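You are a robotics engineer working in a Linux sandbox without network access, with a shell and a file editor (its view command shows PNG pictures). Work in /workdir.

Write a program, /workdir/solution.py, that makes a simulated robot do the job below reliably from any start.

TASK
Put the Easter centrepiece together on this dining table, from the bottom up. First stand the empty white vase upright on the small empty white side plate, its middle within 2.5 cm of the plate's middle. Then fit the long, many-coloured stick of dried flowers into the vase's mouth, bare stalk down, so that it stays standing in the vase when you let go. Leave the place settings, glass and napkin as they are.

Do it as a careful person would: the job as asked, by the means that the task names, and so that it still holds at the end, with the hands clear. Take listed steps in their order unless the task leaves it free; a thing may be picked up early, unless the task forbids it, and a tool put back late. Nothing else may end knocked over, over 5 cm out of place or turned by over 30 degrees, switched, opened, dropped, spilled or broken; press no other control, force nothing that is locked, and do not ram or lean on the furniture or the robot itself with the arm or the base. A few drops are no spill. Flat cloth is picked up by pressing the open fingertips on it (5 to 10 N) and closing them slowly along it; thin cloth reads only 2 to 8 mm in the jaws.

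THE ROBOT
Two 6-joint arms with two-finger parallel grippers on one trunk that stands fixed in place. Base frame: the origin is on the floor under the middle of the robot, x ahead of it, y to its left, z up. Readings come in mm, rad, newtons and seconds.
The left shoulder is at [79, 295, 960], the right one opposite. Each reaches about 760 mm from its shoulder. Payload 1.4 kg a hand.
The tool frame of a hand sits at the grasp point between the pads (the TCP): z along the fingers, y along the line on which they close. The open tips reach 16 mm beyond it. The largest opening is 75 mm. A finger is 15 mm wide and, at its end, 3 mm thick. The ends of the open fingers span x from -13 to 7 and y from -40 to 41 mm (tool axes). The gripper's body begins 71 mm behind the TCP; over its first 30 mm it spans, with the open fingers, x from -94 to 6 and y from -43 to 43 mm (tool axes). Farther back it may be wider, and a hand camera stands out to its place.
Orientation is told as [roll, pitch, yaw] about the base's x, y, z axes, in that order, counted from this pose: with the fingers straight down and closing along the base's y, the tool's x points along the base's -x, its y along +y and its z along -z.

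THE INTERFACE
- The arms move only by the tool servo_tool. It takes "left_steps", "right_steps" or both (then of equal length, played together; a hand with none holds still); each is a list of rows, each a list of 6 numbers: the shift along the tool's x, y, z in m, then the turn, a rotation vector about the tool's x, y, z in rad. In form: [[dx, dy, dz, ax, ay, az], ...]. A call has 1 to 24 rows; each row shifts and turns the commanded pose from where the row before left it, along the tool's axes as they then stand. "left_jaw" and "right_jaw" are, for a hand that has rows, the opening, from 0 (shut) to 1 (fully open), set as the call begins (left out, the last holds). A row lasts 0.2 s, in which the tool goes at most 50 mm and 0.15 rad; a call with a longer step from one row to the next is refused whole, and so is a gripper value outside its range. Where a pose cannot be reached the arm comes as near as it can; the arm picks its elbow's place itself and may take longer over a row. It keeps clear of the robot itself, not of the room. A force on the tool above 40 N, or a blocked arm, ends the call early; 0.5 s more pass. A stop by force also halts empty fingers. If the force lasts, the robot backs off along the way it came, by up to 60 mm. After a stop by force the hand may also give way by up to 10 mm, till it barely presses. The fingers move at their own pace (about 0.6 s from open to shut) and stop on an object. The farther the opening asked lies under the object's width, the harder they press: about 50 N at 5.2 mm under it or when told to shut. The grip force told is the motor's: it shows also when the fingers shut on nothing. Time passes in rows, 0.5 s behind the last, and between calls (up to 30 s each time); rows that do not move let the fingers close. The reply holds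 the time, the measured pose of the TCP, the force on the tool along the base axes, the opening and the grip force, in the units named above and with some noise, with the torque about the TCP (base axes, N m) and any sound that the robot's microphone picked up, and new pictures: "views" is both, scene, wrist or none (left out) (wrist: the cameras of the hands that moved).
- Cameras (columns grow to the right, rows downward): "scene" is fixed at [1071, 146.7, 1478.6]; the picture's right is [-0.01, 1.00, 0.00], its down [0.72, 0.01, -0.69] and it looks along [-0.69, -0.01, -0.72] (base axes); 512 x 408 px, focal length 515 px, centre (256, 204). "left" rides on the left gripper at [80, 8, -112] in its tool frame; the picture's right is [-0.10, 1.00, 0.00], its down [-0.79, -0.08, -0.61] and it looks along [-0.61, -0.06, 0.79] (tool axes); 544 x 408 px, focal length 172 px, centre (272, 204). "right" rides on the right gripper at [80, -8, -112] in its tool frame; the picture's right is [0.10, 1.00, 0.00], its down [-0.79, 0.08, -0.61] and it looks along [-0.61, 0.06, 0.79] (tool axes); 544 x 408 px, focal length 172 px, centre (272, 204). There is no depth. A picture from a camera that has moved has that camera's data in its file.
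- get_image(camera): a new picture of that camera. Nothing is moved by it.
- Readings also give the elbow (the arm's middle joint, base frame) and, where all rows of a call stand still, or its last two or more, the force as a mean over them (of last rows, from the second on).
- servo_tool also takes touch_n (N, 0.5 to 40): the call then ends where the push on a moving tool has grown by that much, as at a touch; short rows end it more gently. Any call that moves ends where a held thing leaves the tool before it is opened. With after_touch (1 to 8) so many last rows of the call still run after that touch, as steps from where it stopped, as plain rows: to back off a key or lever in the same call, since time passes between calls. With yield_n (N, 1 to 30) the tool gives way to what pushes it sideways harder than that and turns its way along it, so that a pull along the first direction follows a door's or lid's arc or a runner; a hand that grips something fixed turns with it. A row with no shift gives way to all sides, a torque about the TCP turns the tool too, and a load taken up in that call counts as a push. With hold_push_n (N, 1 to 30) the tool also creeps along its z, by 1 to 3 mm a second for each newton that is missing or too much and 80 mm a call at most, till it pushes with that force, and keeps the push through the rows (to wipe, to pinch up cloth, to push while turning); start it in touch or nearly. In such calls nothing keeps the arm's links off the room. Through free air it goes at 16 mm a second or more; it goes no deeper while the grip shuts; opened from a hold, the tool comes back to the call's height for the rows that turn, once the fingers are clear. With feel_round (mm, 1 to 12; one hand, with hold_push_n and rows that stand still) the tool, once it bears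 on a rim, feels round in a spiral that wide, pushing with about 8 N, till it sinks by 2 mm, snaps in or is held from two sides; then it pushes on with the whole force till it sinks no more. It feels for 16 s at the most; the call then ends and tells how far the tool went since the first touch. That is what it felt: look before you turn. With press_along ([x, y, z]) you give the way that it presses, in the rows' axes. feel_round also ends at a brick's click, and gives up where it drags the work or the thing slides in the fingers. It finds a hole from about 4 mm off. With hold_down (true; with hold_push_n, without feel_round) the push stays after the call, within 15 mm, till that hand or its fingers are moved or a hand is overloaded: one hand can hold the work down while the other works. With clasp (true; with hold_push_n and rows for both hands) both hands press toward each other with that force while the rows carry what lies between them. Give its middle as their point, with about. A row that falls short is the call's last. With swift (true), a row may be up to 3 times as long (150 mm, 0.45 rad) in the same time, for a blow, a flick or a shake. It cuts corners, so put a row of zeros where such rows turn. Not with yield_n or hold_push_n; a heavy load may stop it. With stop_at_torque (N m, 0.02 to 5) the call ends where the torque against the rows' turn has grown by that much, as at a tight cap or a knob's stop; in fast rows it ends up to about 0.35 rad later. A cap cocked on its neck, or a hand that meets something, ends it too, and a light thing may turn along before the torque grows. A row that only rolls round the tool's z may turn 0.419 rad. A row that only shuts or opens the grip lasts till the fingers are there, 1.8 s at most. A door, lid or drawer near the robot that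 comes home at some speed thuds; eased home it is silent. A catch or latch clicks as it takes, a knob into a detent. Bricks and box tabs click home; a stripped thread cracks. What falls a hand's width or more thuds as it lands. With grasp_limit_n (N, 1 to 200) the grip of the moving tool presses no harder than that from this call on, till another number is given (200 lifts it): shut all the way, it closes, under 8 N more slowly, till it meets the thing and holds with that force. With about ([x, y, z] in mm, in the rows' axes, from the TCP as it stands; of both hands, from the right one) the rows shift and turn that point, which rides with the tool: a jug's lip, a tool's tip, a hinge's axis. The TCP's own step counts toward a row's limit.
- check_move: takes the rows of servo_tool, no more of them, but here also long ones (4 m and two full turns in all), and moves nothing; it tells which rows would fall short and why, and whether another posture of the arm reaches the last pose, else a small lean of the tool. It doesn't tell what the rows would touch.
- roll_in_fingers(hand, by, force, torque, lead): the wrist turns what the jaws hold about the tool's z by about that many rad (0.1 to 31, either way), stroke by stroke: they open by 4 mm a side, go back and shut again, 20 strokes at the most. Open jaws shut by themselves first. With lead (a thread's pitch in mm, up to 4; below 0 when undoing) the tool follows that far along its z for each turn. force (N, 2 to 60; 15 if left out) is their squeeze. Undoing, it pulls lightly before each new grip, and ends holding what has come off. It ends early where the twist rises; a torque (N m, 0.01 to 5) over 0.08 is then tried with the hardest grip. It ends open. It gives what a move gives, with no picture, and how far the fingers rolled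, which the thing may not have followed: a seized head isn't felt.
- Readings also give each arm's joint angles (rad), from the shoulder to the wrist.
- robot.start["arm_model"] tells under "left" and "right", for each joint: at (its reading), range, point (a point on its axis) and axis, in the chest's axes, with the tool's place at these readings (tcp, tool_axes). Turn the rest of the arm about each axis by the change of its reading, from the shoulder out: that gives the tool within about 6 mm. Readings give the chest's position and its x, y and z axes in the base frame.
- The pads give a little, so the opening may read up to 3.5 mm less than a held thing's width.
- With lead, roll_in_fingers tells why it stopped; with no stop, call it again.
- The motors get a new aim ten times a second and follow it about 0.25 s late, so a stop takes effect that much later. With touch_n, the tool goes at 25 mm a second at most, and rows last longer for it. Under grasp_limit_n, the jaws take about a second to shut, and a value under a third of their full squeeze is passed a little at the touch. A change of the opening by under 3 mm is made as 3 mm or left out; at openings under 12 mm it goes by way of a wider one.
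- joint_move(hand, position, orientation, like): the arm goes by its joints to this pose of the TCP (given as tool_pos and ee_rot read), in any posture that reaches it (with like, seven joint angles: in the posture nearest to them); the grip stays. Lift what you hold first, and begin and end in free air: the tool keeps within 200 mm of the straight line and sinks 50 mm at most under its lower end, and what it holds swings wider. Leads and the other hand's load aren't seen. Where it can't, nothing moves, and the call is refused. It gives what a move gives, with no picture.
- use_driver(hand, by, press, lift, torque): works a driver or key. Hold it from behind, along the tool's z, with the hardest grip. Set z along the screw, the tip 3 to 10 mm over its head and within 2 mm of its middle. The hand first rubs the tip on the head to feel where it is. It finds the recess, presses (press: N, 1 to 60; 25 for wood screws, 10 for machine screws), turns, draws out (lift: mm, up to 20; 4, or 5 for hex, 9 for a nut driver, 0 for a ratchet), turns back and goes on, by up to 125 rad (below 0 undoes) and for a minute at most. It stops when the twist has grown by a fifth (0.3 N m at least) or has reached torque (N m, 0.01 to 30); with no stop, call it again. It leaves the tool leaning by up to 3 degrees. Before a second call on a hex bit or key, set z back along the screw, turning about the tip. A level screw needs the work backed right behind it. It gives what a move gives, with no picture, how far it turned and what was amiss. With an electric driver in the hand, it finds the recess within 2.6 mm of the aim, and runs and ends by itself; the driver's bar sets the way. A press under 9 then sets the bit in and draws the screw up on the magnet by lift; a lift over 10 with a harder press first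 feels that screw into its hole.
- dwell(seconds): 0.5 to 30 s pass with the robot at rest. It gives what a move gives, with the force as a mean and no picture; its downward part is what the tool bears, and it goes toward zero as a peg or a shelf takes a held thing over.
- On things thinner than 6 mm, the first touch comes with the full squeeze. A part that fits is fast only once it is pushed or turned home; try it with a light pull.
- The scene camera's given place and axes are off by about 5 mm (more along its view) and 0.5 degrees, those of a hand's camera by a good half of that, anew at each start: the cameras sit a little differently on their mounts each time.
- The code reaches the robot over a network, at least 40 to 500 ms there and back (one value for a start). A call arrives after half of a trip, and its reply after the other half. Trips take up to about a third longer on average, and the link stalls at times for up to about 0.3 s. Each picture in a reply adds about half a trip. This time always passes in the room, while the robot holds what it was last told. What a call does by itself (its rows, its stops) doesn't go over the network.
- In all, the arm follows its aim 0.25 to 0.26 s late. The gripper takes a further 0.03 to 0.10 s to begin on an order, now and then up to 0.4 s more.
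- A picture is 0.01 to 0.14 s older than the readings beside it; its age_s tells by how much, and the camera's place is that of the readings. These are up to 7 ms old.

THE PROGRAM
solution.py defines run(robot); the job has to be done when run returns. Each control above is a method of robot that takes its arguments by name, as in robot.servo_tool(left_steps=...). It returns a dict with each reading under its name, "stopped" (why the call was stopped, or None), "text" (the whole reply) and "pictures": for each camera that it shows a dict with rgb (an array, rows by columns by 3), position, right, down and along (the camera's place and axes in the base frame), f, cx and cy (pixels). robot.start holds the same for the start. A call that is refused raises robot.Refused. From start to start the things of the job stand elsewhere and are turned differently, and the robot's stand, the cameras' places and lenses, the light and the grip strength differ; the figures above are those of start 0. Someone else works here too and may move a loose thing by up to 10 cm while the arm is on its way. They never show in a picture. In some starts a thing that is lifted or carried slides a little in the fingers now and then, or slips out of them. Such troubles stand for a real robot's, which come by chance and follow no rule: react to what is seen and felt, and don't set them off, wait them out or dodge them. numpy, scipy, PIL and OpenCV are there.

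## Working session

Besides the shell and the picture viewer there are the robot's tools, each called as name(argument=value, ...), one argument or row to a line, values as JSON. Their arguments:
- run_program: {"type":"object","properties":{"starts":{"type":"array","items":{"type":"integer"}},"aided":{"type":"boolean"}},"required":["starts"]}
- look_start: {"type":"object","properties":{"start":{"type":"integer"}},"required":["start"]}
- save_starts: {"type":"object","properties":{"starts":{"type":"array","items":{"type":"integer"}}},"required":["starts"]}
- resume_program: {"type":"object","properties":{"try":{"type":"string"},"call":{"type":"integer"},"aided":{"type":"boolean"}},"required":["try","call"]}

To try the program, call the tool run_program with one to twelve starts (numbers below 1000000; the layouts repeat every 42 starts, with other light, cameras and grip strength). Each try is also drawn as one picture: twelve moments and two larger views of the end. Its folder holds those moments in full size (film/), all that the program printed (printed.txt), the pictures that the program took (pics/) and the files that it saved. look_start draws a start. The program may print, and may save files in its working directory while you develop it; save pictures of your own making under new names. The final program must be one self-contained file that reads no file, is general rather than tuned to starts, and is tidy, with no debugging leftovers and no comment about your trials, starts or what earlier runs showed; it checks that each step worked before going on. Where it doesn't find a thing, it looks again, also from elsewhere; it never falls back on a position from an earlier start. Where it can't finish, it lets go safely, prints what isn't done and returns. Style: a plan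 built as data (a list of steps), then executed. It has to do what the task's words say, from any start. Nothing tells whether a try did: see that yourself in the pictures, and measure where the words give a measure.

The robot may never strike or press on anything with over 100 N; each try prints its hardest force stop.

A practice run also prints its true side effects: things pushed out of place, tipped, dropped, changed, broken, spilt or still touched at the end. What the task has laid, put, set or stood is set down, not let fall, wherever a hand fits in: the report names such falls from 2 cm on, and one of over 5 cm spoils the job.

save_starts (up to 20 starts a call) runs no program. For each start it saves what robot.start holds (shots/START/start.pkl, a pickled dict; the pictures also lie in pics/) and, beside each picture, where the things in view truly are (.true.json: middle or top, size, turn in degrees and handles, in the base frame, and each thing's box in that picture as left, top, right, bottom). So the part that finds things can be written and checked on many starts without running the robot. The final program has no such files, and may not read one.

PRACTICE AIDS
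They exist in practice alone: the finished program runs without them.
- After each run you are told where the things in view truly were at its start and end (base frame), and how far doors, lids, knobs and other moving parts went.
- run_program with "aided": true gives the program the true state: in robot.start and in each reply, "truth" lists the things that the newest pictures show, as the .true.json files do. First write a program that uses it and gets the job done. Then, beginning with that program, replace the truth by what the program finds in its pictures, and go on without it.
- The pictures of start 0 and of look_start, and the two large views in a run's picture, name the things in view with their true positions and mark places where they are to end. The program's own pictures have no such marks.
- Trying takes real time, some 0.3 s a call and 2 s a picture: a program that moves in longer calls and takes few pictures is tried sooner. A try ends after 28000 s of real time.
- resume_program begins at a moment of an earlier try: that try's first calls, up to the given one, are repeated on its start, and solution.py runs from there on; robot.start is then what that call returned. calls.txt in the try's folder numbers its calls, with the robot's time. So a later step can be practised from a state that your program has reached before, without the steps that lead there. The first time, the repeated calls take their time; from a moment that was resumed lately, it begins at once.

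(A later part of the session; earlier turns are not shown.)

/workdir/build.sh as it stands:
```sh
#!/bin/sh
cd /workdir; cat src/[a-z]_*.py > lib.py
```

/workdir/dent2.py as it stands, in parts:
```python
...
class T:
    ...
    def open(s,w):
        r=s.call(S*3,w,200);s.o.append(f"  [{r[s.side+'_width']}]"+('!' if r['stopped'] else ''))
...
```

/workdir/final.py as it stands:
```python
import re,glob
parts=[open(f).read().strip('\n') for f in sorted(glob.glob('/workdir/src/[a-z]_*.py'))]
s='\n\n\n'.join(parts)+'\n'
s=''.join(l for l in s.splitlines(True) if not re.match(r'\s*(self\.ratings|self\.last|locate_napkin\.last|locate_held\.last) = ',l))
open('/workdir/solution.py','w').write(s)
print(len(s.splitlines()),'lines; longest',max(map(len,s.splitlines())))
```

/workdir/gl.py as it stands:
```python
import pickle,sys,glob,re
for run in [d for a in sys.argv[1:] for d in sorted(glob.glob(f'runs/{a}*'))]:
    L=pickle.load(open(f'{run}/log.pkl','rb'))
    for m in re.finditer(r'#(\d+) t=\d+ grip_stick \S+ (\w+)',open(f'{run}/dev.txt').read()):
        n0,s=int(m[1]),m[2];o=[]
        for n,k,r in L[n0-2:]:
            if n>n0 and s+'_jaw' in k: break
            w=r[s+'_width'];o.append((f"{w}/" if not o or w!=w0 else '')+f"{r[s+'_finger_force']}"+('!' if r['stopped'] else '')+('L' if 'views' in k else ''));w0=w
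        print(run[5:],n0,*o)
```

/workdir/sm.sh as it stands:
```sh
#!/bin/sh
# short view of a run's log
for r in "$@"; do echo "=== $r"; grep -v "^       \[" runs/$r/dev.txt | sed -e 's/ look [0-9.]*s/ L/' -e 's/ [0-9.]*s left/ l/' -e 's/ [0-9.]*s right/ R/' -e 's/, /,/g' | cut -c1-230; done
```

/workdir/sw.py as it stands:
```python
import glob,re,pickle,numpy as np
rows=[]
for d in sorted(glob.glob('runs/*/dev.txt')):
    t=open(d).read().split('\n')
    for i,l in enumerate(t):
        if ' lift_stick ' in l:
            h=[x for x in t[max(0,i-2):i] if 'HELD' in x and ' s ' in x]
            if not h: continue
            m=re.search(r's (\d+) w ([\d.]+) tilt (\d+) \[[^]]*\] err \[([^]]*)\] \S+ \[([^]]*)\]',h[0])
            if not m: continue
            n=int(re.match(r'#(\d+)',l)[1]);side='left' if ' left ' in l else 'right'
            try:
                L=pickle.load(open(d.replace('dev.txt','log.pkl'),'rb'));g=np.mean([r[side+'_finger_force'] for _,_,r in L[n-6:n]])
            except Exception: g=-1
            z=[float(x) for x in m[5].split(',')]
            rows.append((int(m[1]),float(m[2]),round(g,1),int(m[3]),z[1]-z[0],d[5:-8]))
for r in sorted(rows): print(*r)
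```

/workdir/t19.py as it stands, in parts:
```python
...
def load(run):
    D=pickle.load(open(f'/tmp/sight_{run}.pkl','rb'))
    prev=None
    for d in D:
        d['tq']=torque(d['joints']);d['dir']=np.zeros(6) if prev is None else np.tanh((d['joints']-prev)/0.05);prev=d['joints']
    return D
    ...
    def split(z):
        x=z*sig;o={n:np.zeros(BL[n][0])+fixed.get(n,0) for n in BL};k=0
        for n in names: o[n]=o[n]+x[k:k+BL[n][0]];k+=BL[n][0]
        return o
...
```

run_program(
  starts=[154,155,156,158,160,162,9,11,6,3,2,32],
  aided=true,
)

```text
start 154: the program ran to its end; ended at 267 s after 124 calls; force stops 0; side effects: none; picture: runs/117_start154/film.png
truly, at the start (base frame, mm): vase middle [612.0, 217.0, 820.0], turned -34.0 degrees; side plate middle [453.0, -28.0, 768.0], turned 135.0 degrees; dried flower palm middle [394.0, 47.0, 775.0], turned -135.0 degrees; folded daffodil napkin middle [338.0, 80.0, 837.0], turned -133.0 degrees; tall glass middle [317.0, 111.0, 828.0], turned 135.0 degrees; boiled egg half middle [360.0, 344.0, 777.0], turned 39.0 degrees; soup plate middle [346.0, 357.0, 784.0], turned 126.0 degrees; soup spoon middle [171.0, 258.0, 766.0], turned -42.0 degrees; glass charger plate middle [346.0, 361.0, 770.0], turned -154.0 degrees; sausage slice middle [351.0, 388.0, 773.0], turned 135.0 degrees; fork middle [455.0, 534.0, 766.0], turned -48.0 degrees; fork middle [647.0, -226.0, 766.0], turned 137.0 degrees
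truly, at the end (base frame, mm): vase middle [453.0, -31.0, 824.0], turned -60.0 degrees; side plate middle [453.0, -28.0, 768.0], turned 135.0 degrees; dried flower palm middle [480.0, 11.0, 930.0], turned 59.0 degrees; vase top [453.0, -31.0, 770.0], turned -60.0 degrees; boiled egg half middle [360.0, 344.0, 777.0], turned 39.0 degrees; soup plate middle [346.0, 357.0, 784.0], turned 126.0 degrees; glass charger plate middle [346.0, 361.0, 770.0], turned -154.0 degrees; sausage slice middle [351.0, 388.0, 773.0], turned 135.0 degrees; tall glass middle [317.0, 111.0, 828.0], turned 135.0 degrees; folded daffodil napkin middle [338.0, 80.0, 837.0], turned -133.0 degrees; fork middle [455.0, 534.0, 766.0], turned -48.0 degrees; soup spoon middle [171.0, 258.0, 766.0], turned -42.0 degrees; fork middle [647.0, -226.0, 766.0], turned 137.0 degrees; tall glass middle [753.0, 540.0, 828.0], turned 135.0 degrees; folded daffodil napkin middle [782.0, 520.0, 837.0], turned -140.0 degrees

start 155: the program ran to its end; ended at 264 s after 127 calls; force stops 0; side effects: none; picture: runs/117_start155/film.png
truly, at the start (base frame, mm): vase middle [622.0, 233.0, 820.0], turned 45.0 degrees; side plate middle [453.0, -28.0, 768.0], turned 135.0 degrees; dried flower palm middle [394.0, 47.0, 775.0], turned -135.0 degrees; vase top [622.0, 233.0, 766.0], turned 45.0 degrees; tall glass middle [317.0, 111.0, 828.0], turned 135.0 degrees; folded daffodil napkin middle [338.0, 80.0, 837.0], turned -133.0 degrees; soup spoon middle [171.0, 258.0, 766.0], turned -42.0 degrees; boiled egg half middle [360.0, 344.0, 777.0], turned 39.0 degrees; soup plate middle [346.0, 357.0, 784.0], turned 126.0 degrees; glass charger plate middle [346.0, 361.0, 770.0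], turned -154.0 degrees; sausage slice middle [351.0, 388.0, 773.0], turned 135.0 degrees; fork middle [647.0, -226.0, 766.0], turned 137.0 degrees
truly, at the end (base frame, mm): vase middle [454.0, -31.0, 824.0], turned 19.0 degrees; side plate middle [453.0, -28.0, 768.0], turned 135.0 degrees; dried flower palm middle [483.0, 14.0, 927.0], turned 55.0 degrees; vase top [454.0, -31.0, 770.0], turned 19.0 degrees; boiled egg half middle [360.0, 344.0, 777.0], turned 39.0 degrees; soup plate middle [346.0, 357.0, 784.0], turned 126.0 degrees; glass charger plate middle [346.0, 361.0, 770.0], turned -154.0 degrees; sausage slice middle [351.0, 388.0, 773.0], turned 135.0 degrees; tall glass middle [317.0, 111.0, 828.0], turned 135.0 degrees; folded daffodil napkin middle [338.0, 80.0, 837.0], turned -133.0 degrees; soup spoon middle [171.0, 258.0, 766.0], turned -42.0 degrees; fork middle [455.0, 534.0, 766.0], turned -48.0 degrees; fork middle [647.0, -226.0, 766.0], turned 137.0 degrees; tall glass middle [753.0, 540.0, 828.0], turned 135.0 degrees

start 156: the program ran to its end; ended at 435 s after 182 calls; force stops 0; side effects: none; picture: runs/117_start156/film.png
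truly, at the start (base frame, mm): vase middle [781.0, 228.0, 820.0], turned -137.0 degrees; side plate middle [559.0, -64.0, 768.0], turned 135.0 degrees; dried flower palm middle [500.0, 12.0, 775.0], turned -135.0 degrees; vase top [781.0, 228.0, 766.0], turned -137.0 degrees; soup spoon middle [277.0, 223.0, 766.0], turned -42.0 degrees; tall glass middle [423.0, 76.0, 828.0], turned 135.0 degrees; folded daffodil napkin middle [444.0, 45.0, 837.0], turned -133.0 degrees; soup plate middle [452.0, 322.0, 784.0], turned 126.0 degrees; boiled egg half middle [466.0, 309.0, 777.0], turned 39.0 degrees; glass charger plate middle [453.0, 325.0, 770.0], turned -154.0 degrees; sausage slice middle [457.0, 353.0, 773.0], turned 135.0 degrees; fork middle [561.0, 498.0, 766.0], turned -48.0 degrees
truly, at the end (base frame, mm): vase middle [562.0, -65.0, 826.0], turned 175.0 degrees; side plate middle [559.0, -64.0, 768.0], turned 135.0 degrees; dried flower palm middle [605.0, -34.0, 930.0], turned 34.0 degrees; boiled egg half middle [466.0, 309.0, 777.0], turned 39.0 degrees; soup plate middle [452.0, 322.0, 784.0], turned 126.0 degrees; glass charger plate middle [453.0, 325.0, 770.0], turned -154.0 degrees; sausage slice middle [457.0, 353.0, 773.0], turned 135.0 degrees; tall glass middle [423.0, 76.0, 828.0], turned 135.0 degrees; folded daffodil napkin middle [444.0, 45.0, 837.0], turned -133.0 degrees; fork middle [561.0, 498.0, 766.0], turned -48.0 degrees; soup spoon middle [277.0, 223.0, 766.0], turned -42.0 degrees; fork middle [753.0, -262.0, 766.0], turned 137.0 degrees; tall glass middle [859.0, 504.0, 828.0], turned 135.0 degrees; folded daffodil napkin middle [888.0, 485.0, 837.0], turned -140.0 degrees
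Setback: stopped in row 9 (left hand): the held thing left the tool; the commanded pose is now the measured one
Setback: stopped in row 9 (left hand): the held thing left the tool; the commanded pose is now the measured one

start 158: the program ran to its end; ended at 306 s after 145 calls; force stops 0; side effects: none; picture: runs/117_start158/film.png
truly, at the start (base frame, mm): vase middle [684.0, 273.0, 820.0], turned 144.0 degrees; side plate middle [488.0, 7.0, 768.0], turned 135.0 degrees; dried flower palm middle [429.0, 82.0, 775.0], turned -135.0 degrees; tall glass middle [352.0, 146.0, 828.0], turned 135.0 degrees; folded daffodil napkin middle [374.0, 115.0, 837.0], turned -133.0 degrees; soup spoon middle [206.0, 294.0, 766.0], turned -42.0 degrees; boiled egg half middle [395.0, 380.0, 777.0], turned 39.0 degrees; soup plate middle [382.0, 393.0, 784.0], turned 126.0 degrees; glass charger plate middle [382.0, 396.0, 770.0], turned -154.0 degrees; sausage slice middle [386.0, 424.0, 773.0], turned 135.0 degrees; fork middle [490.0, 569.0, 766.0], turned -48.0 degrees
truly, at the end (base frame, mm): vase middle [490.0, 6.0, 824.0], turned 134.0 degrees; side plate middle [488.0, 7.0, 768.0], turned 135.0 degrees; dried flower palm middle [450.0, 43.0, 927.0], turned 142.0 degrees; vase top [490.0, 6.0, 770.0], turned 134.0 degrees; boiled egg half middle [395.0, 380.0, 777.0], turned 39.0 degrees; soup plate middle [382.0, 393.0, 784.0], turned 126.0 degrees; glass charger plate middle [382.0, 396.0, 770.0], turned -154.0 degrees; sausage slice middle [386.0, 424.0, 773.0], turned 135.0 degrees; tall glass middle [352.0, 146.0, 828.0], turned 135.0 degrees; folded daffodil napkin middle [374.0, 115.0, 837.0], turned -133.0 degrees;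 soup spoon middle [206.0, 294.0, 766.0], turned -42.0 degrees; fork middle [682.0, -191.0, 766.0], turned 137.0 degrees; fork middle [490.0, 569.0, 766.0], turned -48.0 degrees

start 160: the program ran to its end; ended at 295 s after 130 calls; force stops 0; side effects: none; picture: runs/117_start160/film.png
truly, at the start (base frame, mm): vase middle [609.0, 216.0, 820.0], turned 157.0 degrees; side plate middle [453.0, -28.0, 768.0], turned 135.0 degrees; dried flower palm middle [394.0, 47.0, 775.0], turned -135.0 degrees; folded daffodil napkin middle [338.0, 80.0, 837.0], turned -133.0 degrees; tall glass middle [317.0, 111.0, 828.0], turned 135.0 degrees; sausage slice middle [351.0, 388.0, 773.0], turned 135.0 degrees; soup plate middle [346.0, 357.0, 784.0], turned 126.0 degrees; glass charger plate middle [346.0, 361.0, 770.0], turned -154.0 degrees; boiled egg half middle [360.0, 344.0, 777.0], turned 39.0 degrees; fork middle [455.0, 534.0, 766.0], turned -48.0 degrees; soup spoon middle [171.0, 258.0, 766.0], turned -42.0 degrees; fork middle [647.0, -226.0, 766.0], turned 137.0 degrees
truly, at the end (base frame, mm): vase middle [455.0, -31.0, 824.0], turned 144.0 degrees; side plate middle [453.0, -28.0, 768.0], turned 135.0 degrees; dried flower palm middle [493.0, 1.0, 930.0], turned 39.0 degrees; vase top [455.0, -31.0, 770.0], turned 144.0 degrees; boiled egg half middle [360.0, 344.0, 777.0], turned 39.0 degrees; soup plate middle [346.0, 357.0, 784.0], turned 126.0 degrees; glass charger plate middle [346.0, 361.0, 770.0], turned -154.0 degrees; sausage slice middle [351.0, 388.0, 773.0], turned 135.0 degrees; tall glass middle [317.0, 111.0, 828.0], turned 135.0 degrees; folded daffodil napkin middle [338.0, 80.0, 837.0], turned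 -133.0 degrees; fork middle [455.0, 534.0, 766.0], turned -48.0 degrees; soup spoon middle [171.0, 258.0, 766.0], turned -42.0 degrees; fork middle [647.0, -226.0, 766.0], turned 137.0 degrees; tall glass middle [753.0, 540.0, 828.0], turned 135.0 degrees; folded daffodil napkin middle [782.0, 520.0, 837.0], turned -140.0 degrees

start 162: the program ran to its end; ended at 247 s after 121 calls; force stops 0; side effects: none; picture: runs/117_start162/film.png
truly, at the start (base frame, mm): vase middle [723.0, 175.0, 820.0], turned -137.0 degrees; side plate middle [559.0, -64.0, 768.0], turned 135.0 degrees; dried flower palm middle [500.0, 12.0, 775.0], turned -135.0 degrees; soup spoon middle [277.0, 223.0, 766.0], turned -42.0 degrees; folded daffodil napkin middle [444.0, 45.0, 837.0], turned -133.0 degrees; tall glass middle [423.0, 76.0, 828.0], turned 135.0 degrees; soup plate middle [452.0, 322.0, 784.0], turned 126.0 degrees; boiled egg half middle [466.0, 309.0, 777.0], turned 39.0 degrees; glass charger plate middle [453.0, 325.0, 770.0], turned -154.0 degrees; sausage slice middle [457.0, 353.0, 773.0], turned 135.0 degrees
truly, at the end (base frame, mm): vase middle [562.0, -66.0, 824.0], turned -127.0 degrees; side plate middle [559.0, -64.0, 768.0], turned 135.0 degrees; dried flower palm middle [605.0, -36.0, 928.0], turned 32.0 degrees; vase top [562.0, -66.0, 770.0], turned -127.0 degrees; boiled egg half middle [466.0, 309.0, 777.0], turned 39.0 degrees; soup plate middle [452.0, 322.0, 784.0], turned 126.0 degrees; glass charger plate middle [453.0, 325.0, 770.0], turned -154.0 degrees; sausage slice middle [457.0, 353.0, 773.0], turned 135.0 degrees; tall glass middle [423.0, 76.0, 828.0], turned 135.0 degrees; folded daffodil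 napkin middle [444.0, 45.0, 837.0], turned -133.0 degrees; fork middle [561.0, 498.0, 766.0], turned -48.0 degrees; soup spoon middle [277.0, 223.0, 766.0], turned -42.0 degrees; fork middle [753.0, -262.0, 766.0], turned 137.0 degrees; tall glass middle [859.0, 504.0, 828.0], turned 135.0 degrees; folded daffodil napkin middle [888.0, 485.0, 837.0], turned -140.0 degrees

start 9: the program ran to its end; ended at 256 s after 132 calls; force stops 0; side effects: none; picture: runs/117_start9/film.png
truly, at the start (base frame, mm): vase middle [724.0, 187.0, 820.0], turned 48.0 degrees; side plate middle [559.0, -64.0, 768.0], turned 135.0 degrees; dried flower palm middle [500.0, 12.0, 775.0], turned -135.0 degrees; vase top [724.0, 187.0, 766.0], turned 48.0 degrees; soup spoon middle [277.0, 223.0, 766.0], turned -42.0 degrees; tall glass middle [423.0, 76.0, 828.0], turned 135.0 degrees; folded daffodil napkin middle [444.0, 45.0, 837.0], turned -133.0 degrees; soup plate middle [452.0, 322.0, 784.0], turned 126.0 degrees; boiled egg half middle [466.0, 309.0, 777.0], turned 39.0 degrees; glass charger plate middle [453.0, 325.0, 770.0], turned -154.0 degrees; sausage slice middle [457.0, 353.0, 773.0], turned 135.0 degrees
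truly, at the end (base frame, mm): vase middle [563.0, -65.0, 824.0], turned 31.0 degrees; side plate middle [559.0, -64.0, 768.0], turned 135.0 degrees; dried flower palm middle [600.0, -29.0, 928.0], turned 41.0 degrees; vase top [563.0, -65.0, 770.0], turned 31.0 degrees; boiled egg half middle [466.0, 309.0, 777.0], turned 39.0 degrees; soup plate middle [452.0, 322.0, 784.0], turned 126.0 degrees; glass charger plate middle [453.0, 325.0, 770.0], turned -154.0 degrees; sausage slice middle [457.0, 353.0, 773.0], turned 135.0 degrees; tall glass middle [423.0, 76.0, 828.0], turned 135.0 degrees; soup spoon middle [277.0, 223.0, 766.0], turned -42.0 degrees; folded daffodil napkin middle [444.0, 45.0, 837.0], turned -133.0 degrees; fork middle [561.0, 498.0, 766.0], turned -48.0 degrees; fork middle [753.0, -262.0, 766.0], turned 137.0 degrees

start 11: the program ran to its end; ended at 337 s after 183 calls; force stops 0; side effects: none; picture: runs/117_start11/film.png
truly, at the start (base frame, mm): vase middle [731.0, 199.0, 820.0], turned 112.0 degrees; side plate middle [559.0, -64.0, 768.0], turned 135.0 degrees; dried flower palm middle [500.0, 12.0, 775.0], turned -135.0 degrees; soup spoon middle [277.0, 223.0, 766.0], turned -42.0 degrees; tall glass middle [423.0, 76.0, 828.0], turned 135.0 degrees; soup plate middle [452.0, 322.0, 784.0], turned 126.0 degrees; boiled egg half middle [466.0, 309.0, 777.0], turned 39.0 degrees; folded daffodil napkin middle [444.0, 45.0, 837.0], turned -133.0 degrees; glass charger plate middle [453.0, 325.0, 770.0], turned -154.0 degrees; sausage slice middle [457.0, 353.0, 773.0], turned 135.0 degrees; fork middle [561.0, 498.0, 766.0], turned -48.0 degrees
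truly, at the end (base frame, mm): vase middle [560.0, -67.0, 824.0], turned 106.0 degrees; side plate middle [559.0, -64.0, 768.0], turned 135.0 degrees; dried flower palm middle [599.0, -31.0, 928.0], turned 41.0 degrees; vase top [560.0, -67.0, 770.0], turned 106.0 degrees; boiled egg half middle [466.0, 309.0, 777.0], turned 39.0 degrees; soup plate middle [452.0, 322.0, 784.0], turned 126.0 degrees; glass charger plate middle [453.0, 325.0, 770.0], turned -154.0 degrees; sausage slice middle [457.0, 353.0, 773.0], turned 135.0 degrees; tall glass middle [423.0, 76.0, 828.0], turned 135.0 degrees; soup spoon middle [277.0, 223.0, 766.0], turned -42.0 degrees; folded daffodil napkin middle [444.0, 45.0, 837.0], turned -133.0 degrees; fork middle [561.0, 498.0, 766.0], turned -48.0 degrees; fork middle [753.0, -262.0, 766.0], turned 137.0 degrees
Setback: the fingers have too little hold on the stick

start 6: the program ran to its end; ended at 278 s after 140 calls; force stops 0; side effects: none; picture: runs/117_start6/film.png
truly, at the start (base frame, mm): vase middle [726.0, 18.0, 820.0], turned -8.0 degrees; side plate middle [350.0, -40.0, 768.0], turned 90.0 degrees; dried flower palm middle [362.0, 55.0, 775.0], turned -180.0 degrees; tall glass middle [352.0, 155.0, 828.0], turned 90.0 degrees; folded daffodil napkin middle [346.0, 117.0, 837.0], turned -178.0 degrees; soup spoon middle [353.0, 362.0, 766.0], turned -87.0 degrees; fork middle [348.0, -317.0, 766.0], turned 92.0 degrees; boiled egg half middle [548.0, 289.0, 777.0], turned -6.0 degrees; soup plate middle [547.0, 308.0, 784.0], turned 81.0 degrees; soup plate middle [552.0, -270.0, 784.0], turned -115.0 degrees; glass charger plate middle [550.0, -270.0, 770.0], turned 73.0 degrees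; boiled egg half middle [549.0, -291.0, 777.0], turned -2.0 degrees; glass charger plate middle [550.0, 310.0, 770.0], turned 161.0 degrees; sausage slice middle [572.0, -252.0, 773.0], turned 90.0 degrees; sausage slice middle [573.0, 327.0, 773.0], turned 90.0 degrees
truly, at the end (base frame, mm): vase middle [350.0, -44.0, 824.0], turned -19.0 degrees; side plate middle [350.0, -40.0, 768.0], turned 90.0 degrees; dried flower palm middle [385.0, -9.0, 930.0], turned 41.0 degrees; vase top [350.0, -44.0, 770.0], turned -19.0 degrees; fork middle [348.0, -317.0, 766.0], turned 92.0 degrees; soup spoon middle [353.0, 362.0, 766.0], turned -87.0 degrees; tall glass middle [352.0, 155.0, 828.0], turned 90.0 degrees; folded daffodil napkin middle [346.0, 117.0, 837.0], turned -178.0 degrees; soup plate middle [547.0, 308.0, 784.0], turned 81.0 degrees; boiled egg half middle [549.0, -291.0, 777.0], turned -2.0 degrees; boiled egg half middle [548.0, 289.0, 777.0], turned -6.0 degrees; soup plate middle [552.0, -270.0, 784.0], turned -115.0 degrees; glass charger plate middle [550.0, 310.0, 770.0], turned 161.0 degrees; glass charger plate middle [550.0, -270.0, 770.0], turned 73.0 degrees; sausage slice middle [573.0, 327.0, 773.0], turned 90.0 degrees; sausage slice middle [572.0, -252.0, 773.0], turned 90.0 degrees

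start 3: the program ran to its end; ended at 381 s after 192 calls; force stops 0; side effects: none; picture: runs/117_start3/film.png
truly, at the start (base frame, mm): vase middle [731.0, 263.0, 820.0], turned -29.0 degrees; side plate middle [523.0, -28.0, 768.0], turned 135.0 degrees; dried flower palm middle [464.0, 47.0, 775.0], turned -135.0 degrees; tall glass middle [387.0, 111.0, 828.0], turned 135.0 degrees; soup spoon middle [242.0, 258.0, 766.0], turned -42.0 degrees; folded daffodil napkin middle [409.0, 80.0, 837.0], turned -133.0 degrees; boiled egg half middle [430.0, 344.0, 777.0], turned 39.0 degrees; soup plate middle [417.0, 357.0, 784.0], turned 126.0 degrees; glass charger plate middle [417.0, 361.0, 770.0], turned -154.0 degrees; sausage slice middle [422.0, 388.0, 773.0], turned 135.0 degrees; fork middle [525.0, 534.0, 766.0], turned -48.0 degrees
truly, at the end (base frame, mm): vase middle [525.0, -31.0, 824.0], turned -50.0 degrees; side plate middle [523.0, -28.0, 768.0], turned 135.0 degrees; dried flower palm middle [567.0, 4.0, 925.0], turned 41.0 degrees; boiled egg half middle [430.0, 344.0, 777.0], turned 39.0 degrees; soup plate middle [417.0, 357.0, 784.0], turned 126.0 degrees; glass charger plate middle [417.0, 361.0, 770.0], turned -154.0 degrees; sausage slice middle [422.0, 388.0, 773.0], turned 135.0 degrees; tall glass middle [387.0, 111.0, 828.0], turned 135.0 degrees; soup spoon middle [242.0, 258.0, 766.0], turned -42.0 degrees; folded daffodil napkin middle [409.0, 80.0, 837.0], turned -133.0 degrees; fork middle [525.0, 534.0, 766.0], turned -48.0 degrees; fork middle [718.0, -226.0, 766.0], turned 137.0 degrees
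Setback: the fingers have too little hold on the stick

start 2: the program ran to its end; ended at 271 s after 116 calls; force stops 0; side effects: none; picture: runs/117_start2/film.png
truly, at the start (base frame, mm): vase middle [691.0, 288.0, 820.0], turned 146.0 degrees; side plate middle [488.0, 7.0, 768.0], turned 135.0 degrees; dried flower palm middle [429.0, 82.0, 775.0], turned -135.0 degrees; tall glass middle [352.0, 146.0, 828.0], turned 135.0 degrees; folded daffodil napkin middle [374.0, 115.0, 837.0], turned -133.0 degrees; soup spoon middle [206.0, 294.0, 766.0], turned -42.0 degrees; boiled egg half middle [395.0, 380.0, 777.0], turned 39.0 degrees; soup plate middle [382.0, 393.0, 784.0], turned 126.0 degrees; glass charger plate middle [382.0, 396.0, 770.0], turned -154.0 degrees; sausage slice middle [386.0, 424.0, 773.0], turned 135.0 degrees; fork middle [490.0, 569.0, 766.0], turned -48.0 degrees
truly, at the end (base frame, mm): vase middle [488.0, 3.0, 824.0], turned 123.0 degrees; side plate middle [488.0, 7.0, 768.0], turned 135.0 degrees; dried flower palm middle [502.0, 55.0, 925.0], turned 77.0 degrees; vase top [488.0, 3.0, 770.0], turned 123.0 degrees; boiled egg half middle [395.0, 380.0, 777.0], turned 39.0 degrees; soup plate middle [382.0, 393.0, 784.0], turned 126.0 degrees; glass charger plate middle [382.0, 396.0, 770.0], turned -154.0 degrees; sausage slice middle [386.0, 424.0, 773.0], turned 135.0 degrees; tall glass middle [352.0, 146.0, 828.0], turned 135.0 degrees; soup spoon middle [206.0, 294.0, 766.0], turned -42.0 degrees; folded daffodil napkin middle [374.0, 115.0, 837.0], turned -133.0 degrees; fork middle [490.0, 569.0, 766.0], turned -48.0 degrees; fork middle [682.0, -191.0, 766.0], turned 137.0 degrees

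start 32: the program ran to its end; ended at 394 s after 182 calls; force stops 1, the hardest at 40 N; side effects: none; picture: runs/117_start32/film.png
truly, at the start (base frame, mm): vase middle [684.0, 273.0, 820.0], turned 144.0 degrees; side plate middle [488.0, 7.0, 768.0], turned 135.0 degrees; dried flower palm middle [429.0, 82.0, 775.0], turned -135.0 degrees; vase top [684.0, 273.0, 766.0], turned 144.0 degrees; tall glass middle [352.0, 146.0, 828.0], turned 135.0 degrees; soup spoon middle [206.0, 294.0, 766.0], turned -42.0 degrees; folded daffodil napkin middle [374.0, 115.0, 837.0], turned -133.0 degrees; boiled egg half middle [395.0, 380.0, 777.0], turned 39.0 degrees; soup plate middle [382.0, 393.0, 784.0], turned 126.0 degrees; glass charger plate middle [382.0, 396.0, 770.0], turned -154.0 degrees; sausage slice middle [386.0, 424.0, 773.0], turned 135.0 degrees; fork middle [490.0, 569.0, 766.0], turned -48.0 degrees
truly, at the end (base frame, mm): vase middle [491.0, 5.0, 824.0], turned 116.0 degrees; side plate middle [488.0, 7.0, 768.0], turned 135.0 degrees; dried flower palm middle [442.0, 28.0, 927.0], turned 156.0 degrees; vase top [491.0, 5.0, 770.0], turned 116.0 degrees; boiled egg half middle [395.0, 380.0, 777.0], turned 39.0 degrees; soup plate middle [382.0, 393.0, 784.0], turned 126.0 degrees; glass charger plate middle [382.0, 396.0, 770.0], turned -154.0 degrees; sausage slice middle [386.0, 424.0, 773.0], turned 135.0 degrees; tall glass middle [352.0, 146.0, 828.0], turned 135.0 degrees; fork middle [682.0, -191.0, 766.0], turned 137.0 degrees; folded daffodil napkin middle [374.0, 115.0, 837.0], turned -133.0 degrees; fork middle [490.0, 569.0, 766.0], turned -48.0 degrees; soup spoon middle [206.0, 294.0, 766.0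], turned -42.0 degrees; tall glass middle [789.0, 575.0, 828.0], turned 135.0 degrees
Setback: stopped in row 1 (left hand): the force on the tool passed its limit at 40 N (the readings are from after the stop); the commanded pose is now the measured one
Setback: the fingers have too little hold on the stick
```

```bash
cd /workdir && cp good_v8.py solution.py; python3 sw.py | grep 117_ | sed 's/_start/:/' | paste - - -; python3 gl.py 117; ./sm.sh 117_start32 | grep -v survey | cut -c1-220
```

```text
207 26.9 0.9 94 61.0 117:11	222 29.4 1.2 90 35.0 117:160	223 27.8 1.0 90 32.0 117:9
224 27.5 1.2 90 34.0 117:162	224 29.7 1.8 91 34.0 117:154	225 29.3 1.5 90 33.0 117:155
226 29.7 1.0 89 36.0 117:6	228 29.2 1.5 91 32.0 117:2	231 29.5 1.5 90 31.0 117:32
232 28.8 1.4 89 36.0 117:158	238 27.4 0.8 85 59.0 117:156	240 30.2 2.5 91 42.0 117:3
117_start11 79 27.5/0.9 1.6 27.2/0.4 0.8 0.8 0.1 0.5 1.0 0.6 0.6 0.5 0.4
117_start11 142 26.9/2.5 2.5 0.9 0.6 1.1 0.9 1.1 1.2 1.3 1.0 1.1 1.1 0.9 0.6 1.6 1.0 0.8 1.0 0.3L 1.2 1.0 1.2 0.8 0.9 1.0L 1.2 1.1 1.0 1.0 1.5 1.0L 1.1 0.9 0.9 0.7
117_start154 81 29.7/1.3 1.3 1.9 1.5 1.3 1.5 1.8 0.9 1.9 1.7 1.9 1.8 1.6 1.2 2.0 1.3 1.8 2.1 1.7L 1.5 1.6 1.9 1.3 1.7 2.0 1.7L 1.6 2.0 2.1 1.4 1.3 2.3L 1.3 1.7 1.9 1.4
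117_start155 86 29.3/1.0 1.5 1.1 1.1 1.4 1.2 1.2 1.0 1.2 0.9 1.4 1.3 1.2 1.6 1.4 1.7 1.3 0.9 1.7L 1.8 1.7 1.3 1.8 1.9 1.9 1.0L 1.5 1.5 1.3 1.6 1.6 1.5L 1.3 1.3 1.3 0.6
117_start156 141 27.4/1.8 1.8 1.0 0.4 1.1 0.5 1.0 0.9 0.7 0.2 0.9 0.5 1.2 1.0 1.0 0.3 0.5 1.1 1.0L 0.9 0.7 0.4 0.8 0.8 0.8L 1.1 0.8 0.9 0.2 0.6 0.6L 1.1 0.6 0.6 0.9
117_start158 102 28.8/1.3 1.7 1.3 1.5 1.9 1.7 1.8 1.6 1.0 1.7 1.0 1.0 1.3 1.3 1.5 1.3 1.2 0.9 1.1L 1.2 2.3 1.9 1.7 1.5 1.6 1.2L 1.7 1.3 1.4 1.6 1.3 1.4L 1.6 1.8 1.1 1.2
117_start160 88 29.4/1.3 1.9 1.1 1.5 1.6 1.2 1.3 1.2 0.9 0.8 1.6 1.7 1.5 1.8 1.3 0.8 1.5 1.6 0.9L 0.9 1.0 1.5 1.3 1.2 1.3 1.2L 1.7 1.2 1.9 1.4 1.1 1.5L 1.6 0.8 0.9 1.7
117_start162 80 27.5/1.5 1.5 0.9 1.3 1.3 1.4 1.4 1.3 1.1 0.4 1.4 1.1 1.4 1.2 1.0 1.4 1.3 1.6 0.9L 1.4 1.2 0.8 1.7 1.4 1.2L 1.4 0.8 1.4 1.3 1.7 1.5L 1.8 1.4 1.3 0.7
117_start2 74 29.2/1.2 1.6 0.9 1.2 1.4 1.1 1.6 1.0 1.2 1.7 1.6 1.1 0.8 1.2 1.3 1.5 1.8 1.8 1.5L 1.2 1.1 1.5 1.3 0.8 1.2 0.6L 1.5 1.1 1.0 1.0 1.6 1.3L 1.1 1.1 1.1 1.6
117_start3 92 29.4/1.1 1.5 1.6 1.4 1.4 1.0 1.7 1.9 29.1/0.1 0.0 0.1 0.0 0.0 0.0 0.0L 0.1
117_start3 151 30.2/2.2 2.6 2.4 2.7 2.9 2.7 2.8 2.9 3.2 3.2 3.1 2.4 2.8 2.6 2.9 2.7 2.6 2.8 2.6L 2.4 2.1 2.7 2.5 2.6 2.9L 2.8 2.9 2.3 2.9 2.7 2.8L 2.0 2.6 2.7 2.8
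117_start32 92 29.1/1.6 1.3 0.9 0.9 0.6 0.9 28.9/0.1 0.0 0.1 0.1 0.1L 0.0
117_start32 139 29.5/1.4 1.6 1.6 1.2 1.2 1.0 2.0 2.0 1.3 1.9 1.8 1.2 1.2 1.3 1.8 1.1 1.5 1.5 1.3L 1.4 1.9 1.5 1.3 1.3 1.5 1.4L 1.4 1.6 1.6 1.5 1.3 1.8L 1.5 1.4 1.3 0.8
117_start6 92 29.7/1.0 1.3 0.8 1.8 1.3 0.5 0.9 1.0 1.1 1.4 1.2 1.4 1.0 0.8 1.1 1.1 0.9 0.9 0.9L 1.2 0.9 1.0 1.3 0.9 0.9 0.9L 1.0 1.2 0.9 1.4 1.3L 1.0 1.5 1.1 1.6 1.0 0.9L 1.3 1.2 0.7 0.7
117_start9 91 27.8/0.9 1.7 0.8 1.1 1.0 0.5 1.3 0.7 0.8 1.2 1.5 0.6 1.3 1.2 0.8 1.6 1.0 1.3 0.8L 0.7 0.9 1.1 1.4 0.8 1.1L 1.5 1.1 0.7 1.0 1.1 1.2L 1.1 1.3 1.5 27.4/0.6
=== 117_start32
#1 t=1 L plate 0.93 [492,7,768] err [4,0,0] | stick 0.60 [433,82,776] err [4,0,0] | vase 0.83 [687,272,824] err [3,-1,4] tilt 5/0 
#4 t=16 L plate 0.91 [489,9,768] err [1,2,0] | stick 0.56 [430,83,776] err [1,1,0] | vase 0.73 [686,273,820] err [2,0,0] 
#6 t=27 L plate 0.94 [489,9,768] err [1,2,0] | stick 0.76 [430,84,776] err [1,2,0] | vase 0.73 [685,273,820] err [1,0,0] 
#8 t=32 L plate 0.93 [489,9,768] err [1,2,0] | stick 0.76 [429,85,776] err [0,3,0] | vase 0.66 [684,273,820] err [0,0,0] 
#10 t=38 straddle l tcp [687,227,858] miss [0,-1,0] q [-0.1,1.07,0.87,0.37,-0.06,-0.05] w 52.0 g 0.0 F [-5.6,0.9,0.2]
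       hold [80,45,58] [-0.74,0.0,-0.67] tilt 48
   SETBACK stopped in row 1 (left hand): the force on the tool passed its limit at 40 N (the readings are from after the stop); the commanded pose is now the measured one
#17 t=47 back_out l tcp [659,235,952] miss [-2,1,-5] q [-0.1,0.87,0.86,0.58,-0.05,-0.05] w 52.4 g 0.1 F [0.0,-1.0,-2.6]
#18 t=48 L plate 0.94 [489,10,768] err [1,3,0] | stick 0.76 [429,85,776] err [0,3,0] | vase 0.72 [698,274,820] err [-1,0,0] 
#20 t=58 L plate 0.94 [489,10,768] err [1,3,0] | stick 0.74 [430,84,776] err [1,2,0] | vase 0.72 [699,274,820] err [0,0,0] 
#22 t=68 L plate 0.93 [489,9,768] err [1,2,0] | stick 0.76 [430,85,776] err [1,3,0] | vase 0.71 [698,274,820] err [-1,0,0] 
#24 t=73 L plate 0.94 [489,10,768] err [1,3,0] | stick 0.75 [430,85,776] err [1,3,0] | vase 0.62 [698,273,820] err [-1,-1,0] 
#26 t=79 straddle l tcp [701,226,859] miss [-1,-1,-1] q [-0.1,1.11,0.82,0.34,-0.06,-0.05] w 52.0 g 0.1 F [-9.2,0.5,1.2]
       hold [85,45,54] [-0.78,0.0,-0.63] tilt 50
#28 t=82 take_hold l tcp [704,229,860] miss [2,2,0] q [-0.1,1.11,0.82,0.31,-0.05,-0.05] w 12.7 g 49.8 F [-4.4,1.1,-0.5]
#31 t=87 L plate 0.93 [489,10,768] err [1,3,0] | stick 0.76 [430,85,776] err [1,3,0] 
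       HELD [0.6  0.55 0.3 ] [ 0.02  0.   -0.01] [-5. -0.  1. -1. -1. -3.] depth 23 w 12.7 tilt 3 [682,274,843] err [0,1,-2] 2 [782.0,908.0]
#31 t=87 lift_vase l tcp [683,229,881] miss [-5,1,-14] q [-0.1,1.02,0.88,0.4,-0.06,-0.04] w 12.7 g 50.0 F [8.8,-1.3,-4.7]
#35 t=99 L plate 0.71 [490,10,768] err [2,3,0] | stick 0.62 [429,85,776] err [0,3,0] 
       HELD [0.63 0.51 0.26] [-0.02 -0.01  0.01] [-2. -1. -1.  0. 11.  1.] depth 24 w 12.7 tilt 0 [489,19,862] err [2,3,1] 1 [799.0,922.0]
#35 t=99 carry_vase l tcp [482,-25,897] miss [-1,-1,-1] q [-0.73,0.6,1.56,0.14,0.32,0.26] w 12.7 g 49.9 F [5.0,-3.2,-4.7]
#43 t=112 release l tcp [483,-36,859] miss [0,-3,3] q [-0.74,0.68,1.6,0.02,0.32,0.28] w 51.6 g 0.1 F [-1.1,1.4,2.4]
#46 t=116 L plate 0.68 [490,10,768] err [2,3,0] | stick 0.64 [430,86,776] err [1,4,0] | vase 0.74 [492,8,825] err [1,3,1] tilt 1/0 
#48 t=126 L plate 0.69 [489,10,768] err [1,3,0] | stick 0.64 [430,85,776] err [1,3,0] | vase 0.75 [492,7,824] err [1,2,0] tilt 0/0 
#50 t=138 L plate 0.68 [489,10,768] err [1,3,0] | stick 0.64 [430,85,776] err [1,3,0] | vase 0.80 [492,8,824] err [1,3,0] tilt 0/0 
#52 t=144 L plate 0.69 [490,9,768] err [2,2,0] | stick 0.60 [430,84,776] err [1,2,0] | vase 0.76 [492,8,825] err [1,3,1] tilt 1/0 
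#60 t=164 drag_stick l tcp [606,276,895] miss [-3,-1,-4] q [-0.07,0.94,0.84,0.93,0.25,0.83] w 13.4 g 0.1 F [-8.2,0.5,-2.4]
#61 t=165 L plate 0.73 [490,10,768] err [2,3,0] | stick 0.71 [603,244,776] err [3,2,0] | vase 0.79 [492,7,825] err [1,2,1] tilt 1/0 
#63 t=176 L plate 0.72 [490,10,768] err [2,3,0] | stick 0.72 [603,243,776] err [3,1,0] | vase 0.78 [492,7,824] err [1,2,0] tilt 1/0 
#65 t=187 L plate 0.72 [490,10,768] err [2,3,0] | stick 0.67 [601,242,776] err [1,0,0] | vase 0.77 [492,7,825] err [1,2,1] tilt 1/0 
#67 t=193 L plate 0.71 [490,10,768] err [2,3,0] | stick 0.73 [602,242,776] err [2,0,0] | vase 0.81 [491,7,825] err [0,2,1] tilt 1/0 
#73 t=205 straddle l tcp [580,223,783] miss [-1,0,-1] q [-0.14,1.04,1.08,0.68,0.18,0.94] w 47.7 g 0.0 F [-3.4,0.0,1.0]
       hold [-193,0,80] [0.94,0.0,-0.34] tilt 22
#92 t=227 take_hold l tcp [581,222,783] miss [0,0,-2] q [-0.14,1.05,1.07,0.68,0.18,0.94] w 29.1 g 1.3 F [-2.9,0.1,1.1]
#92 t=227 grip_stick l tcp [581,222,783] miss [0,0,-2] q [-0.14,1.05,1.07,0.68,0.18,0.94] w 29.1 g 1.3 F [-2.9,0.1,1.1]
   SETBACK the fingers have too little hold on the stick
#107 t=246 back_out l tcp [572,226,933] miss [-3,1,1] q [-0.14,0.95,0.65,1.2,0.18,0.93] w 51.9 g 0.1 F [-6.5,2.1,-2.9]
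#108 t=246 L plate 0.72 [490,10,768] err [2,3,0] | stick 0.65 [609,251,776] err [1,1,0] | vase 0.78 [492,7,825] err [1,2,1] tilt 1/0 
#110 t=258 L plate 0.72 [490,10,768] err [2,3,0] | stick 0.73 [610,249,776] err [2,-1,0] | vase 0.80 [491,7,825] err [0,2,1] tilt 1/0 
#112 t=269 L plate 0.68 [490,10,768] err [2,3,0] | stick 0.75 [609,249,776] err [1,-1,0] | vase 0.76 [492,8,824] err [1,3,0] tilt 1/0 
#114 t=275 L plate 0.68 [490,10,768] err [2,3,0] | stick 0.64 [609,249,776] err [1,-1,0] | vase 0.75 [492,8,825] err [1,3,1] tilt 1/0 
#118 t=287 straddle l tcp [573,216,781] miss [-2,-1,-1] q [-0.23,1.08,1.02,0.74,0.42,0.93] w 47.9 g 0.0 F [-1.9,0.3,1.4]
       hold [-192,0,118] [0.87,0.0,-0.5] tilt 30
#139 t=310 take_hold l tcp [572,216,778] miss [-4,-1,-3] q [-0.23,1.08,1.02,0.74,0.43,0.93] w 29.5 g 1.6 F [-5.7,1.7,2.1]
#139 t=310 grip_stick l tcp [572,216,778] miss [-4,-1,-3] q [-0.23,1.08,1.02,0.74,0.43,0.93] w 29.5 g 1.6 F [-5.7,1.7,2.1]
#156 t=328 L plate 0.71 [490,10,768] err [2,3,0] | vase 0.77 [492,8,825] err [1,3,1] tilt 1/0 
       HELD [0.54 0.29 0.43] [-0. -0.  0.] [-4. -0.  3.  2. -6. -2.] s 231 w 29.5 tilt 90 [613,249,879] err [-1,1,-2] 0 [865.0,896.0]
#159 t=333 lift_stick l tcp [575,213,886] miss [-3,1,1] q [-0.22,1.01,0.72,1.11,0.43,0.92] w 29.5 g 1.5 F [-4.5,1.3,-1.1]
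#163 t=349 L plate 0.72 [489,10,768] err [1,3,0] | vase 0.79 [492,8,824] err [1,3,0] tilt 0/0 
       HELD [0.7  0.15 0.52] [ 0.01 -0.02 -0.  ] [-0. -1.  3.  1. -1. -1.] s 232 w 29.5 tilt 10 [460,28,1098] err [2,5,5] 95 [913.0,1273.0]
#166 t=354 raise_stick_over_vase l tcp [445,28,1150] miss [0,-2,-3] q [-0.94,0.56,1.03,1.13,1.1,-1.85] w 29.5 g 1.6 F [2.2,-5.2,1.5]
#169 t=361 L plate 0.71 [489,10,768] err [1,3,0] | vase 0.80 [492,8,825] err [1,3,1] tilt 1/0 
       HELD [0.71 0.25 0.47] [0.   0.02 0.  ] [ 1. -0.  2. -1.  1. -1.] s 233 w 29.5 tilt 18 [460,28,1002] err [2,5,4] 99 [820.0,1175.0]
#176 t=374 release l tcp [419,38,975] miss [-2,0,-3] q [-0.98,0.58,1.89,-0.06,1.23,-1.91] w 75.0 g 0.0 F [0.2,1.9,0.8]
#178 t=377 L plate 0.73 [488,9,768] err [0,2,0] | stick 0.57 [440,29,923] err [-2,1,-4] | vase 0.72 [491,7,824] err [0,2,0] tilt 0/0 
#182 t=394 L plate 0.73 [489,10,768] err [1,3,0] | stick 0.61 [442,30,928] err [0,2,1] | vase 0.76 [491,8,825] err [0,3,1] tilt 1/0 
```

```bash
cd /workdir && python3 - <<'E'
import pickle,numpy as np
L=pickle.load(open('runs/117_start32/log.pkl','rb'))
for n,k,r in L[7:17]:
    print(n,{a:(len(b) if 'steps' in a else b) for a,b in k.items()},r['clock'],r['left_tool_pos'],r['left_ee_rot'],r['left_width'],r['left_finger_force'],r['left_contact_force'],r['stopped'], [l for l in r['text'].split('\n') if 'sound' in l or 'heard' in l])
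E
./sm.sh 117_start156 | grep -v survey | head -48 | cut -c1-200 | sed -e 's/plate [^|]*| stick [^|]*//'; grep -l "passed its limit" runs/*/printed.txt | tail -20
```

```text
8 {'left_steps': 1, 'right_steps': 1, 'views': 'both'} 32.4 [676.7, 235.0, 890.1] [-0.058, -0.743, -0.101] 52.0 0.0 [-0.5, 0.2, 1.8] None []
9 {'left_steps': 1} 35.9 [674.9, 236.9, 877.5] [-0.068, -0.738, -0.096] 52.0 0.1 [3.0, -0.1, 0.9] None []
10 {'left_steps': 6} 37.9 [686.6, 234.7, 849.7] [-0.07, -0.75, -0.096] 52.0 0.0 [-5.6, 0.9, 0.2] None []
11 {'left_steps': 6, 'left_jaw': 0.0, 'grasp_limit_n': 200} 39.0 [689.7, 237.9, 853.6] [-0.045, -0.766, -0.101] 10.4 50.3 [6.2, -0.4, 0.6] stopped in row 1 (left hand): the force on the tool passed its limit at 40 N (the readings are from after the stop); the commanded pose is now the measured one []
12 {'left_steps': 1} 39.9 [689.8, 237.6, 853.4] [-0.049, -0.763, -0.1] 10.4 49.7 [-16.6, 1.3, 0.2] None []
13 {'left_steps': 4, 'left_jaw': 0.6933333333333334} 41.9 [691.4, 237.4, 853.4] [-0.051, -0.77, -0.098] 52.4 0.1 [-4.5, 0.2, 0.3] None []
14 {'left_steps': 1} 42.8 [691.4, 237.4, 853.4] [-0.051, -0.77, -0.098] 52.4 0.0 [-4.4, -0.2, 0.2] None []
15 {'left_steps': 1, 'grasp_limit_n': 200} 43.8 [691.4, 237.4, 853.4] [-0.051, -0.77, -0.098] 52.4 0.0 [-3.8, 1.3, 0.5] None []
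16 {'left_steps': 4} 45.4 [675.5, 238.8, 890.2] [-0.054, -0.754, -0.096] 52.4 0.1 [-3.5, -0.4, 0.0] None []
17 {'left_steps': 4} 46.9 [658.7, 242.4, 943.2] [-0.054, -0.745, -0.094] 52.4 0.1 [0.0, -1.0, -2.6] None []
=== 117_start156
#1 t=1 L | vase 0.75 [778,229,820] err [-3,1,0] 
#4 t=17 L | vase 0.70 [778,228,820] err [-3,0,0] 
#6 t=28 L | vase 0.69 [777,228,820] err [-4,0,0] 
#8 t=34 L | vase 0.66 [777,227,820] err [-4,-1,0] 
#10 t=40 straddle l tcp [775,272,884] miss [-1,-1,3] q [-0.1,1.28,0.7,-0.13,0.25,0.07] w 52.2 g 0.0 F [-12.0,0.0,1.2]
       hold [118,-45,26] [-0.97,0.0,-0.26] tilt 75
#12 t=44 take_hold l tcp [776,275,886] miss [0,2,5] q [-0.1,1.28,0.68,-0.12,0.24,0.07] w 10.0 g 53.6 F [-10.0,0.8,1.5]
   SETBACK stopped in row 9 (left hand): the held thing left the tool; the commanded pose is now the measured one
#19 t=56 back_out l tcp [771,270,959] miss [0,0,-2] q [-0.1,1.11,0.81,-0.19,0.25,0.07] w 52.2 g 0.2 F [7.1,-0.7,-1.3]
#20 t=57 L | vase 0.68 [785,232,820] err [-4,1,0] 
#22 t=68 L | vase 0.67 [786,232,820] err [-3,1,0] 
#24 t=78 L | vase 0.65 [785,232,820] err [-4,1,0] 
#26 t=84 L | vase 0.67 [785,232,820] err [-4,1,0] 
#28 t=91 straddle l tcp [783,277,882] miss [0,-1,1] q [-0.1,1.37,0.5,-0.03,0.24,0.07] w 52.2 g 0.1 F [-17.7,0.7,2.3]
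       hold [118,-45,26] [-0.97,0.0,-0.26] tilt 75
#30 t=94 take_hold l tcp [785,279,886] miss [1,2,5] q [-0.1,1.37,0.51,-0.05,0.24,0.07] w 3.3 g 54.2 F [-4.4,0.3,1.2]
#36 t=103 take_hold l tcp [786,277,891] miss [4,-1,9] q [-0.1,1.38,0.49,-0.05,0.24,0.07] w 3.3 g 53.9 F [-6.4,0.4,2.4]
#42 t=112 take_hold l tcp [789,275,896] miss [6,-2,14] q [-0.1,1.38,0.53,-0.12,0.24,0.07] w 3.3 g 54.1 F [-6.1,0.0,1.2]
   SETBACK stopped in row 9 (left hand): the held thing left the tool; the commanded pose is now the measured one
#49 t=123 back_out l tcp [777,274,973] miss [0,0,0] q [-0.11,1.16,0.72,-0.16,0.25,0.07] w 51.8 g 0.1 F [2.8,0.9,-0.7]
#50 t=124 L | vase 0.66 [781,230,820] err [-3,1,0] 
#52 t=135 L | vase 0.66 [782,230,820] err [-2,1,0] 
#54 t=146 L | vase 0.66 [781,230,820] err [-3,1,0] 
#56 t=153 L | vase 0.64 [782,232,820] err [-2,3,0] 
#58 t=160 straddle l tcp [780,276,882] miss [-1,-1,1] q [-0.11,1.32,0.62,-0.1,0.24,0.07] w 51.8 g 0.1 F [-12.7,1.2,1.0]
       hold [118,-45,26] [-0.97,0.0,-0.26] tilt 75
#60 t=163 take_hold l tcp [782,278,884] miss [1,0,3] q [-0.1,1.32,0.61,-0.1,0.24,0.07] w 3.3 g 53.9 F [-4.1,0.8,1.4]
#66 t=172 take_hold l tcp [782,278,885] miss [1,1,4] q [-0.1,1.33,0.61,-0.11,0.24,0.06] w 4.1 g 53.8 F [2.8,-1.0,2.5]
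#72 t=185 take_hold l tcp [783,274,888] miss [2,-3,7] q [-0.1,1.33,0.62,-0.13,0.22,0.07] w 8.5 g 53.9 F [0.2,-0.4,3.4]
#75 t=191 L 
       HELD [0.68 0.61 0.22] [-0.01  0.04  0.02] [ -0.   1.   2.   4.  -1. -12.] depth -1 w 3.3 tilt 4 [766,231,832] err [-3,0,-1] 3 [770.0,897.0]
#75 t=191 lift_vase l tcp [767,274,894] miss [-2,0,-14] q [-0.11,1.18,0.81,-0.13,0.24,0.07] w 3.3 g 54.1 F [9.9,-0.8,-6.0]
#79 t=207 L 
       HELD [0.52 0.67 0.25] [-0.   -0.05  0.09] [ 4. -1.  0.  4. -0.  4.] depth -5 w 3.3 tilt 5 [568,-60,855] err [0,3,2] 7 [787.0,920.0]
#79 t=207 carry_vase l tcp [607,-51,923] miss [-1,-1,-1] q [-0.4,1.06,0.97,-0.1,-0.86,-0.25] w 3.3 g 54.1 F [-5.8,2.4,-3.0]
#86 t=220 release l tcp [604,-52,887] miss [-1,-1,1] q [-0.4,1.13,0.93,-0.07,-0.87,-0.22] w 52.2 g 0.0 F [-1.8,1.9,1.5]
#89 t=225 L | vase 0.69 [564,-60,826] err [2,5,0] tilt 3/2 
#91 t=236 L | vase 0.73 [564,-61,826] err [2,4,0] tilt 3/2 
#93 t=249 L | vase 0.78 [563,-62,826] err [1,3,0] tilt 3/2 
#95 t=256 L | vase 0.72 [564,-61,826] err [2,4,0] tilt 2/2 
#103 t=279 drag_stick l tcp [667,210,892] miss [-2,0,-4] q [-0.21,1.02,0.83,0.66,0.37,0.99] w 13.3 g 0.2 F [5.5,-0.8,-1.5]
#104 t=280 L | vase 0.78 [563,-61,826] err [1,4,0] tilt 2/2 
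#106 t=291 L | vase 0.78 [564,-61,826] err [2,4,0] tilt 3/2 
#108 t=302 L | vase 0.78 [563,-62,826] err [1,3,0] tilt 3/2 
#110 t=310 L | vase 0.78 [564,-61,826] err [2,4,0] tilt 3/2 
#114 t=321 straddle l tcp [624,128,785] miss [-2,-1,0] q [-0.31,1.17,0.87,0.78,-0.14,-1.99] w 47.7 g 0.1 F [-8.1,3.1,1.1]
       hold [239,0,10] [-1.0,0.0,-0.0] tilt 20
runs/095_start213/printed.txt
runs/103_start123/printed.txt
runs/117_start32/printed.txt
```

```bash
cd /workdir && rm -rf src_v9 && cp -r src src_v9 && sh build.sh && python3 final.py && cp solution.py good_v9.py && python3 -c "import solution"
```

```text
1709 lines; longest 126
```

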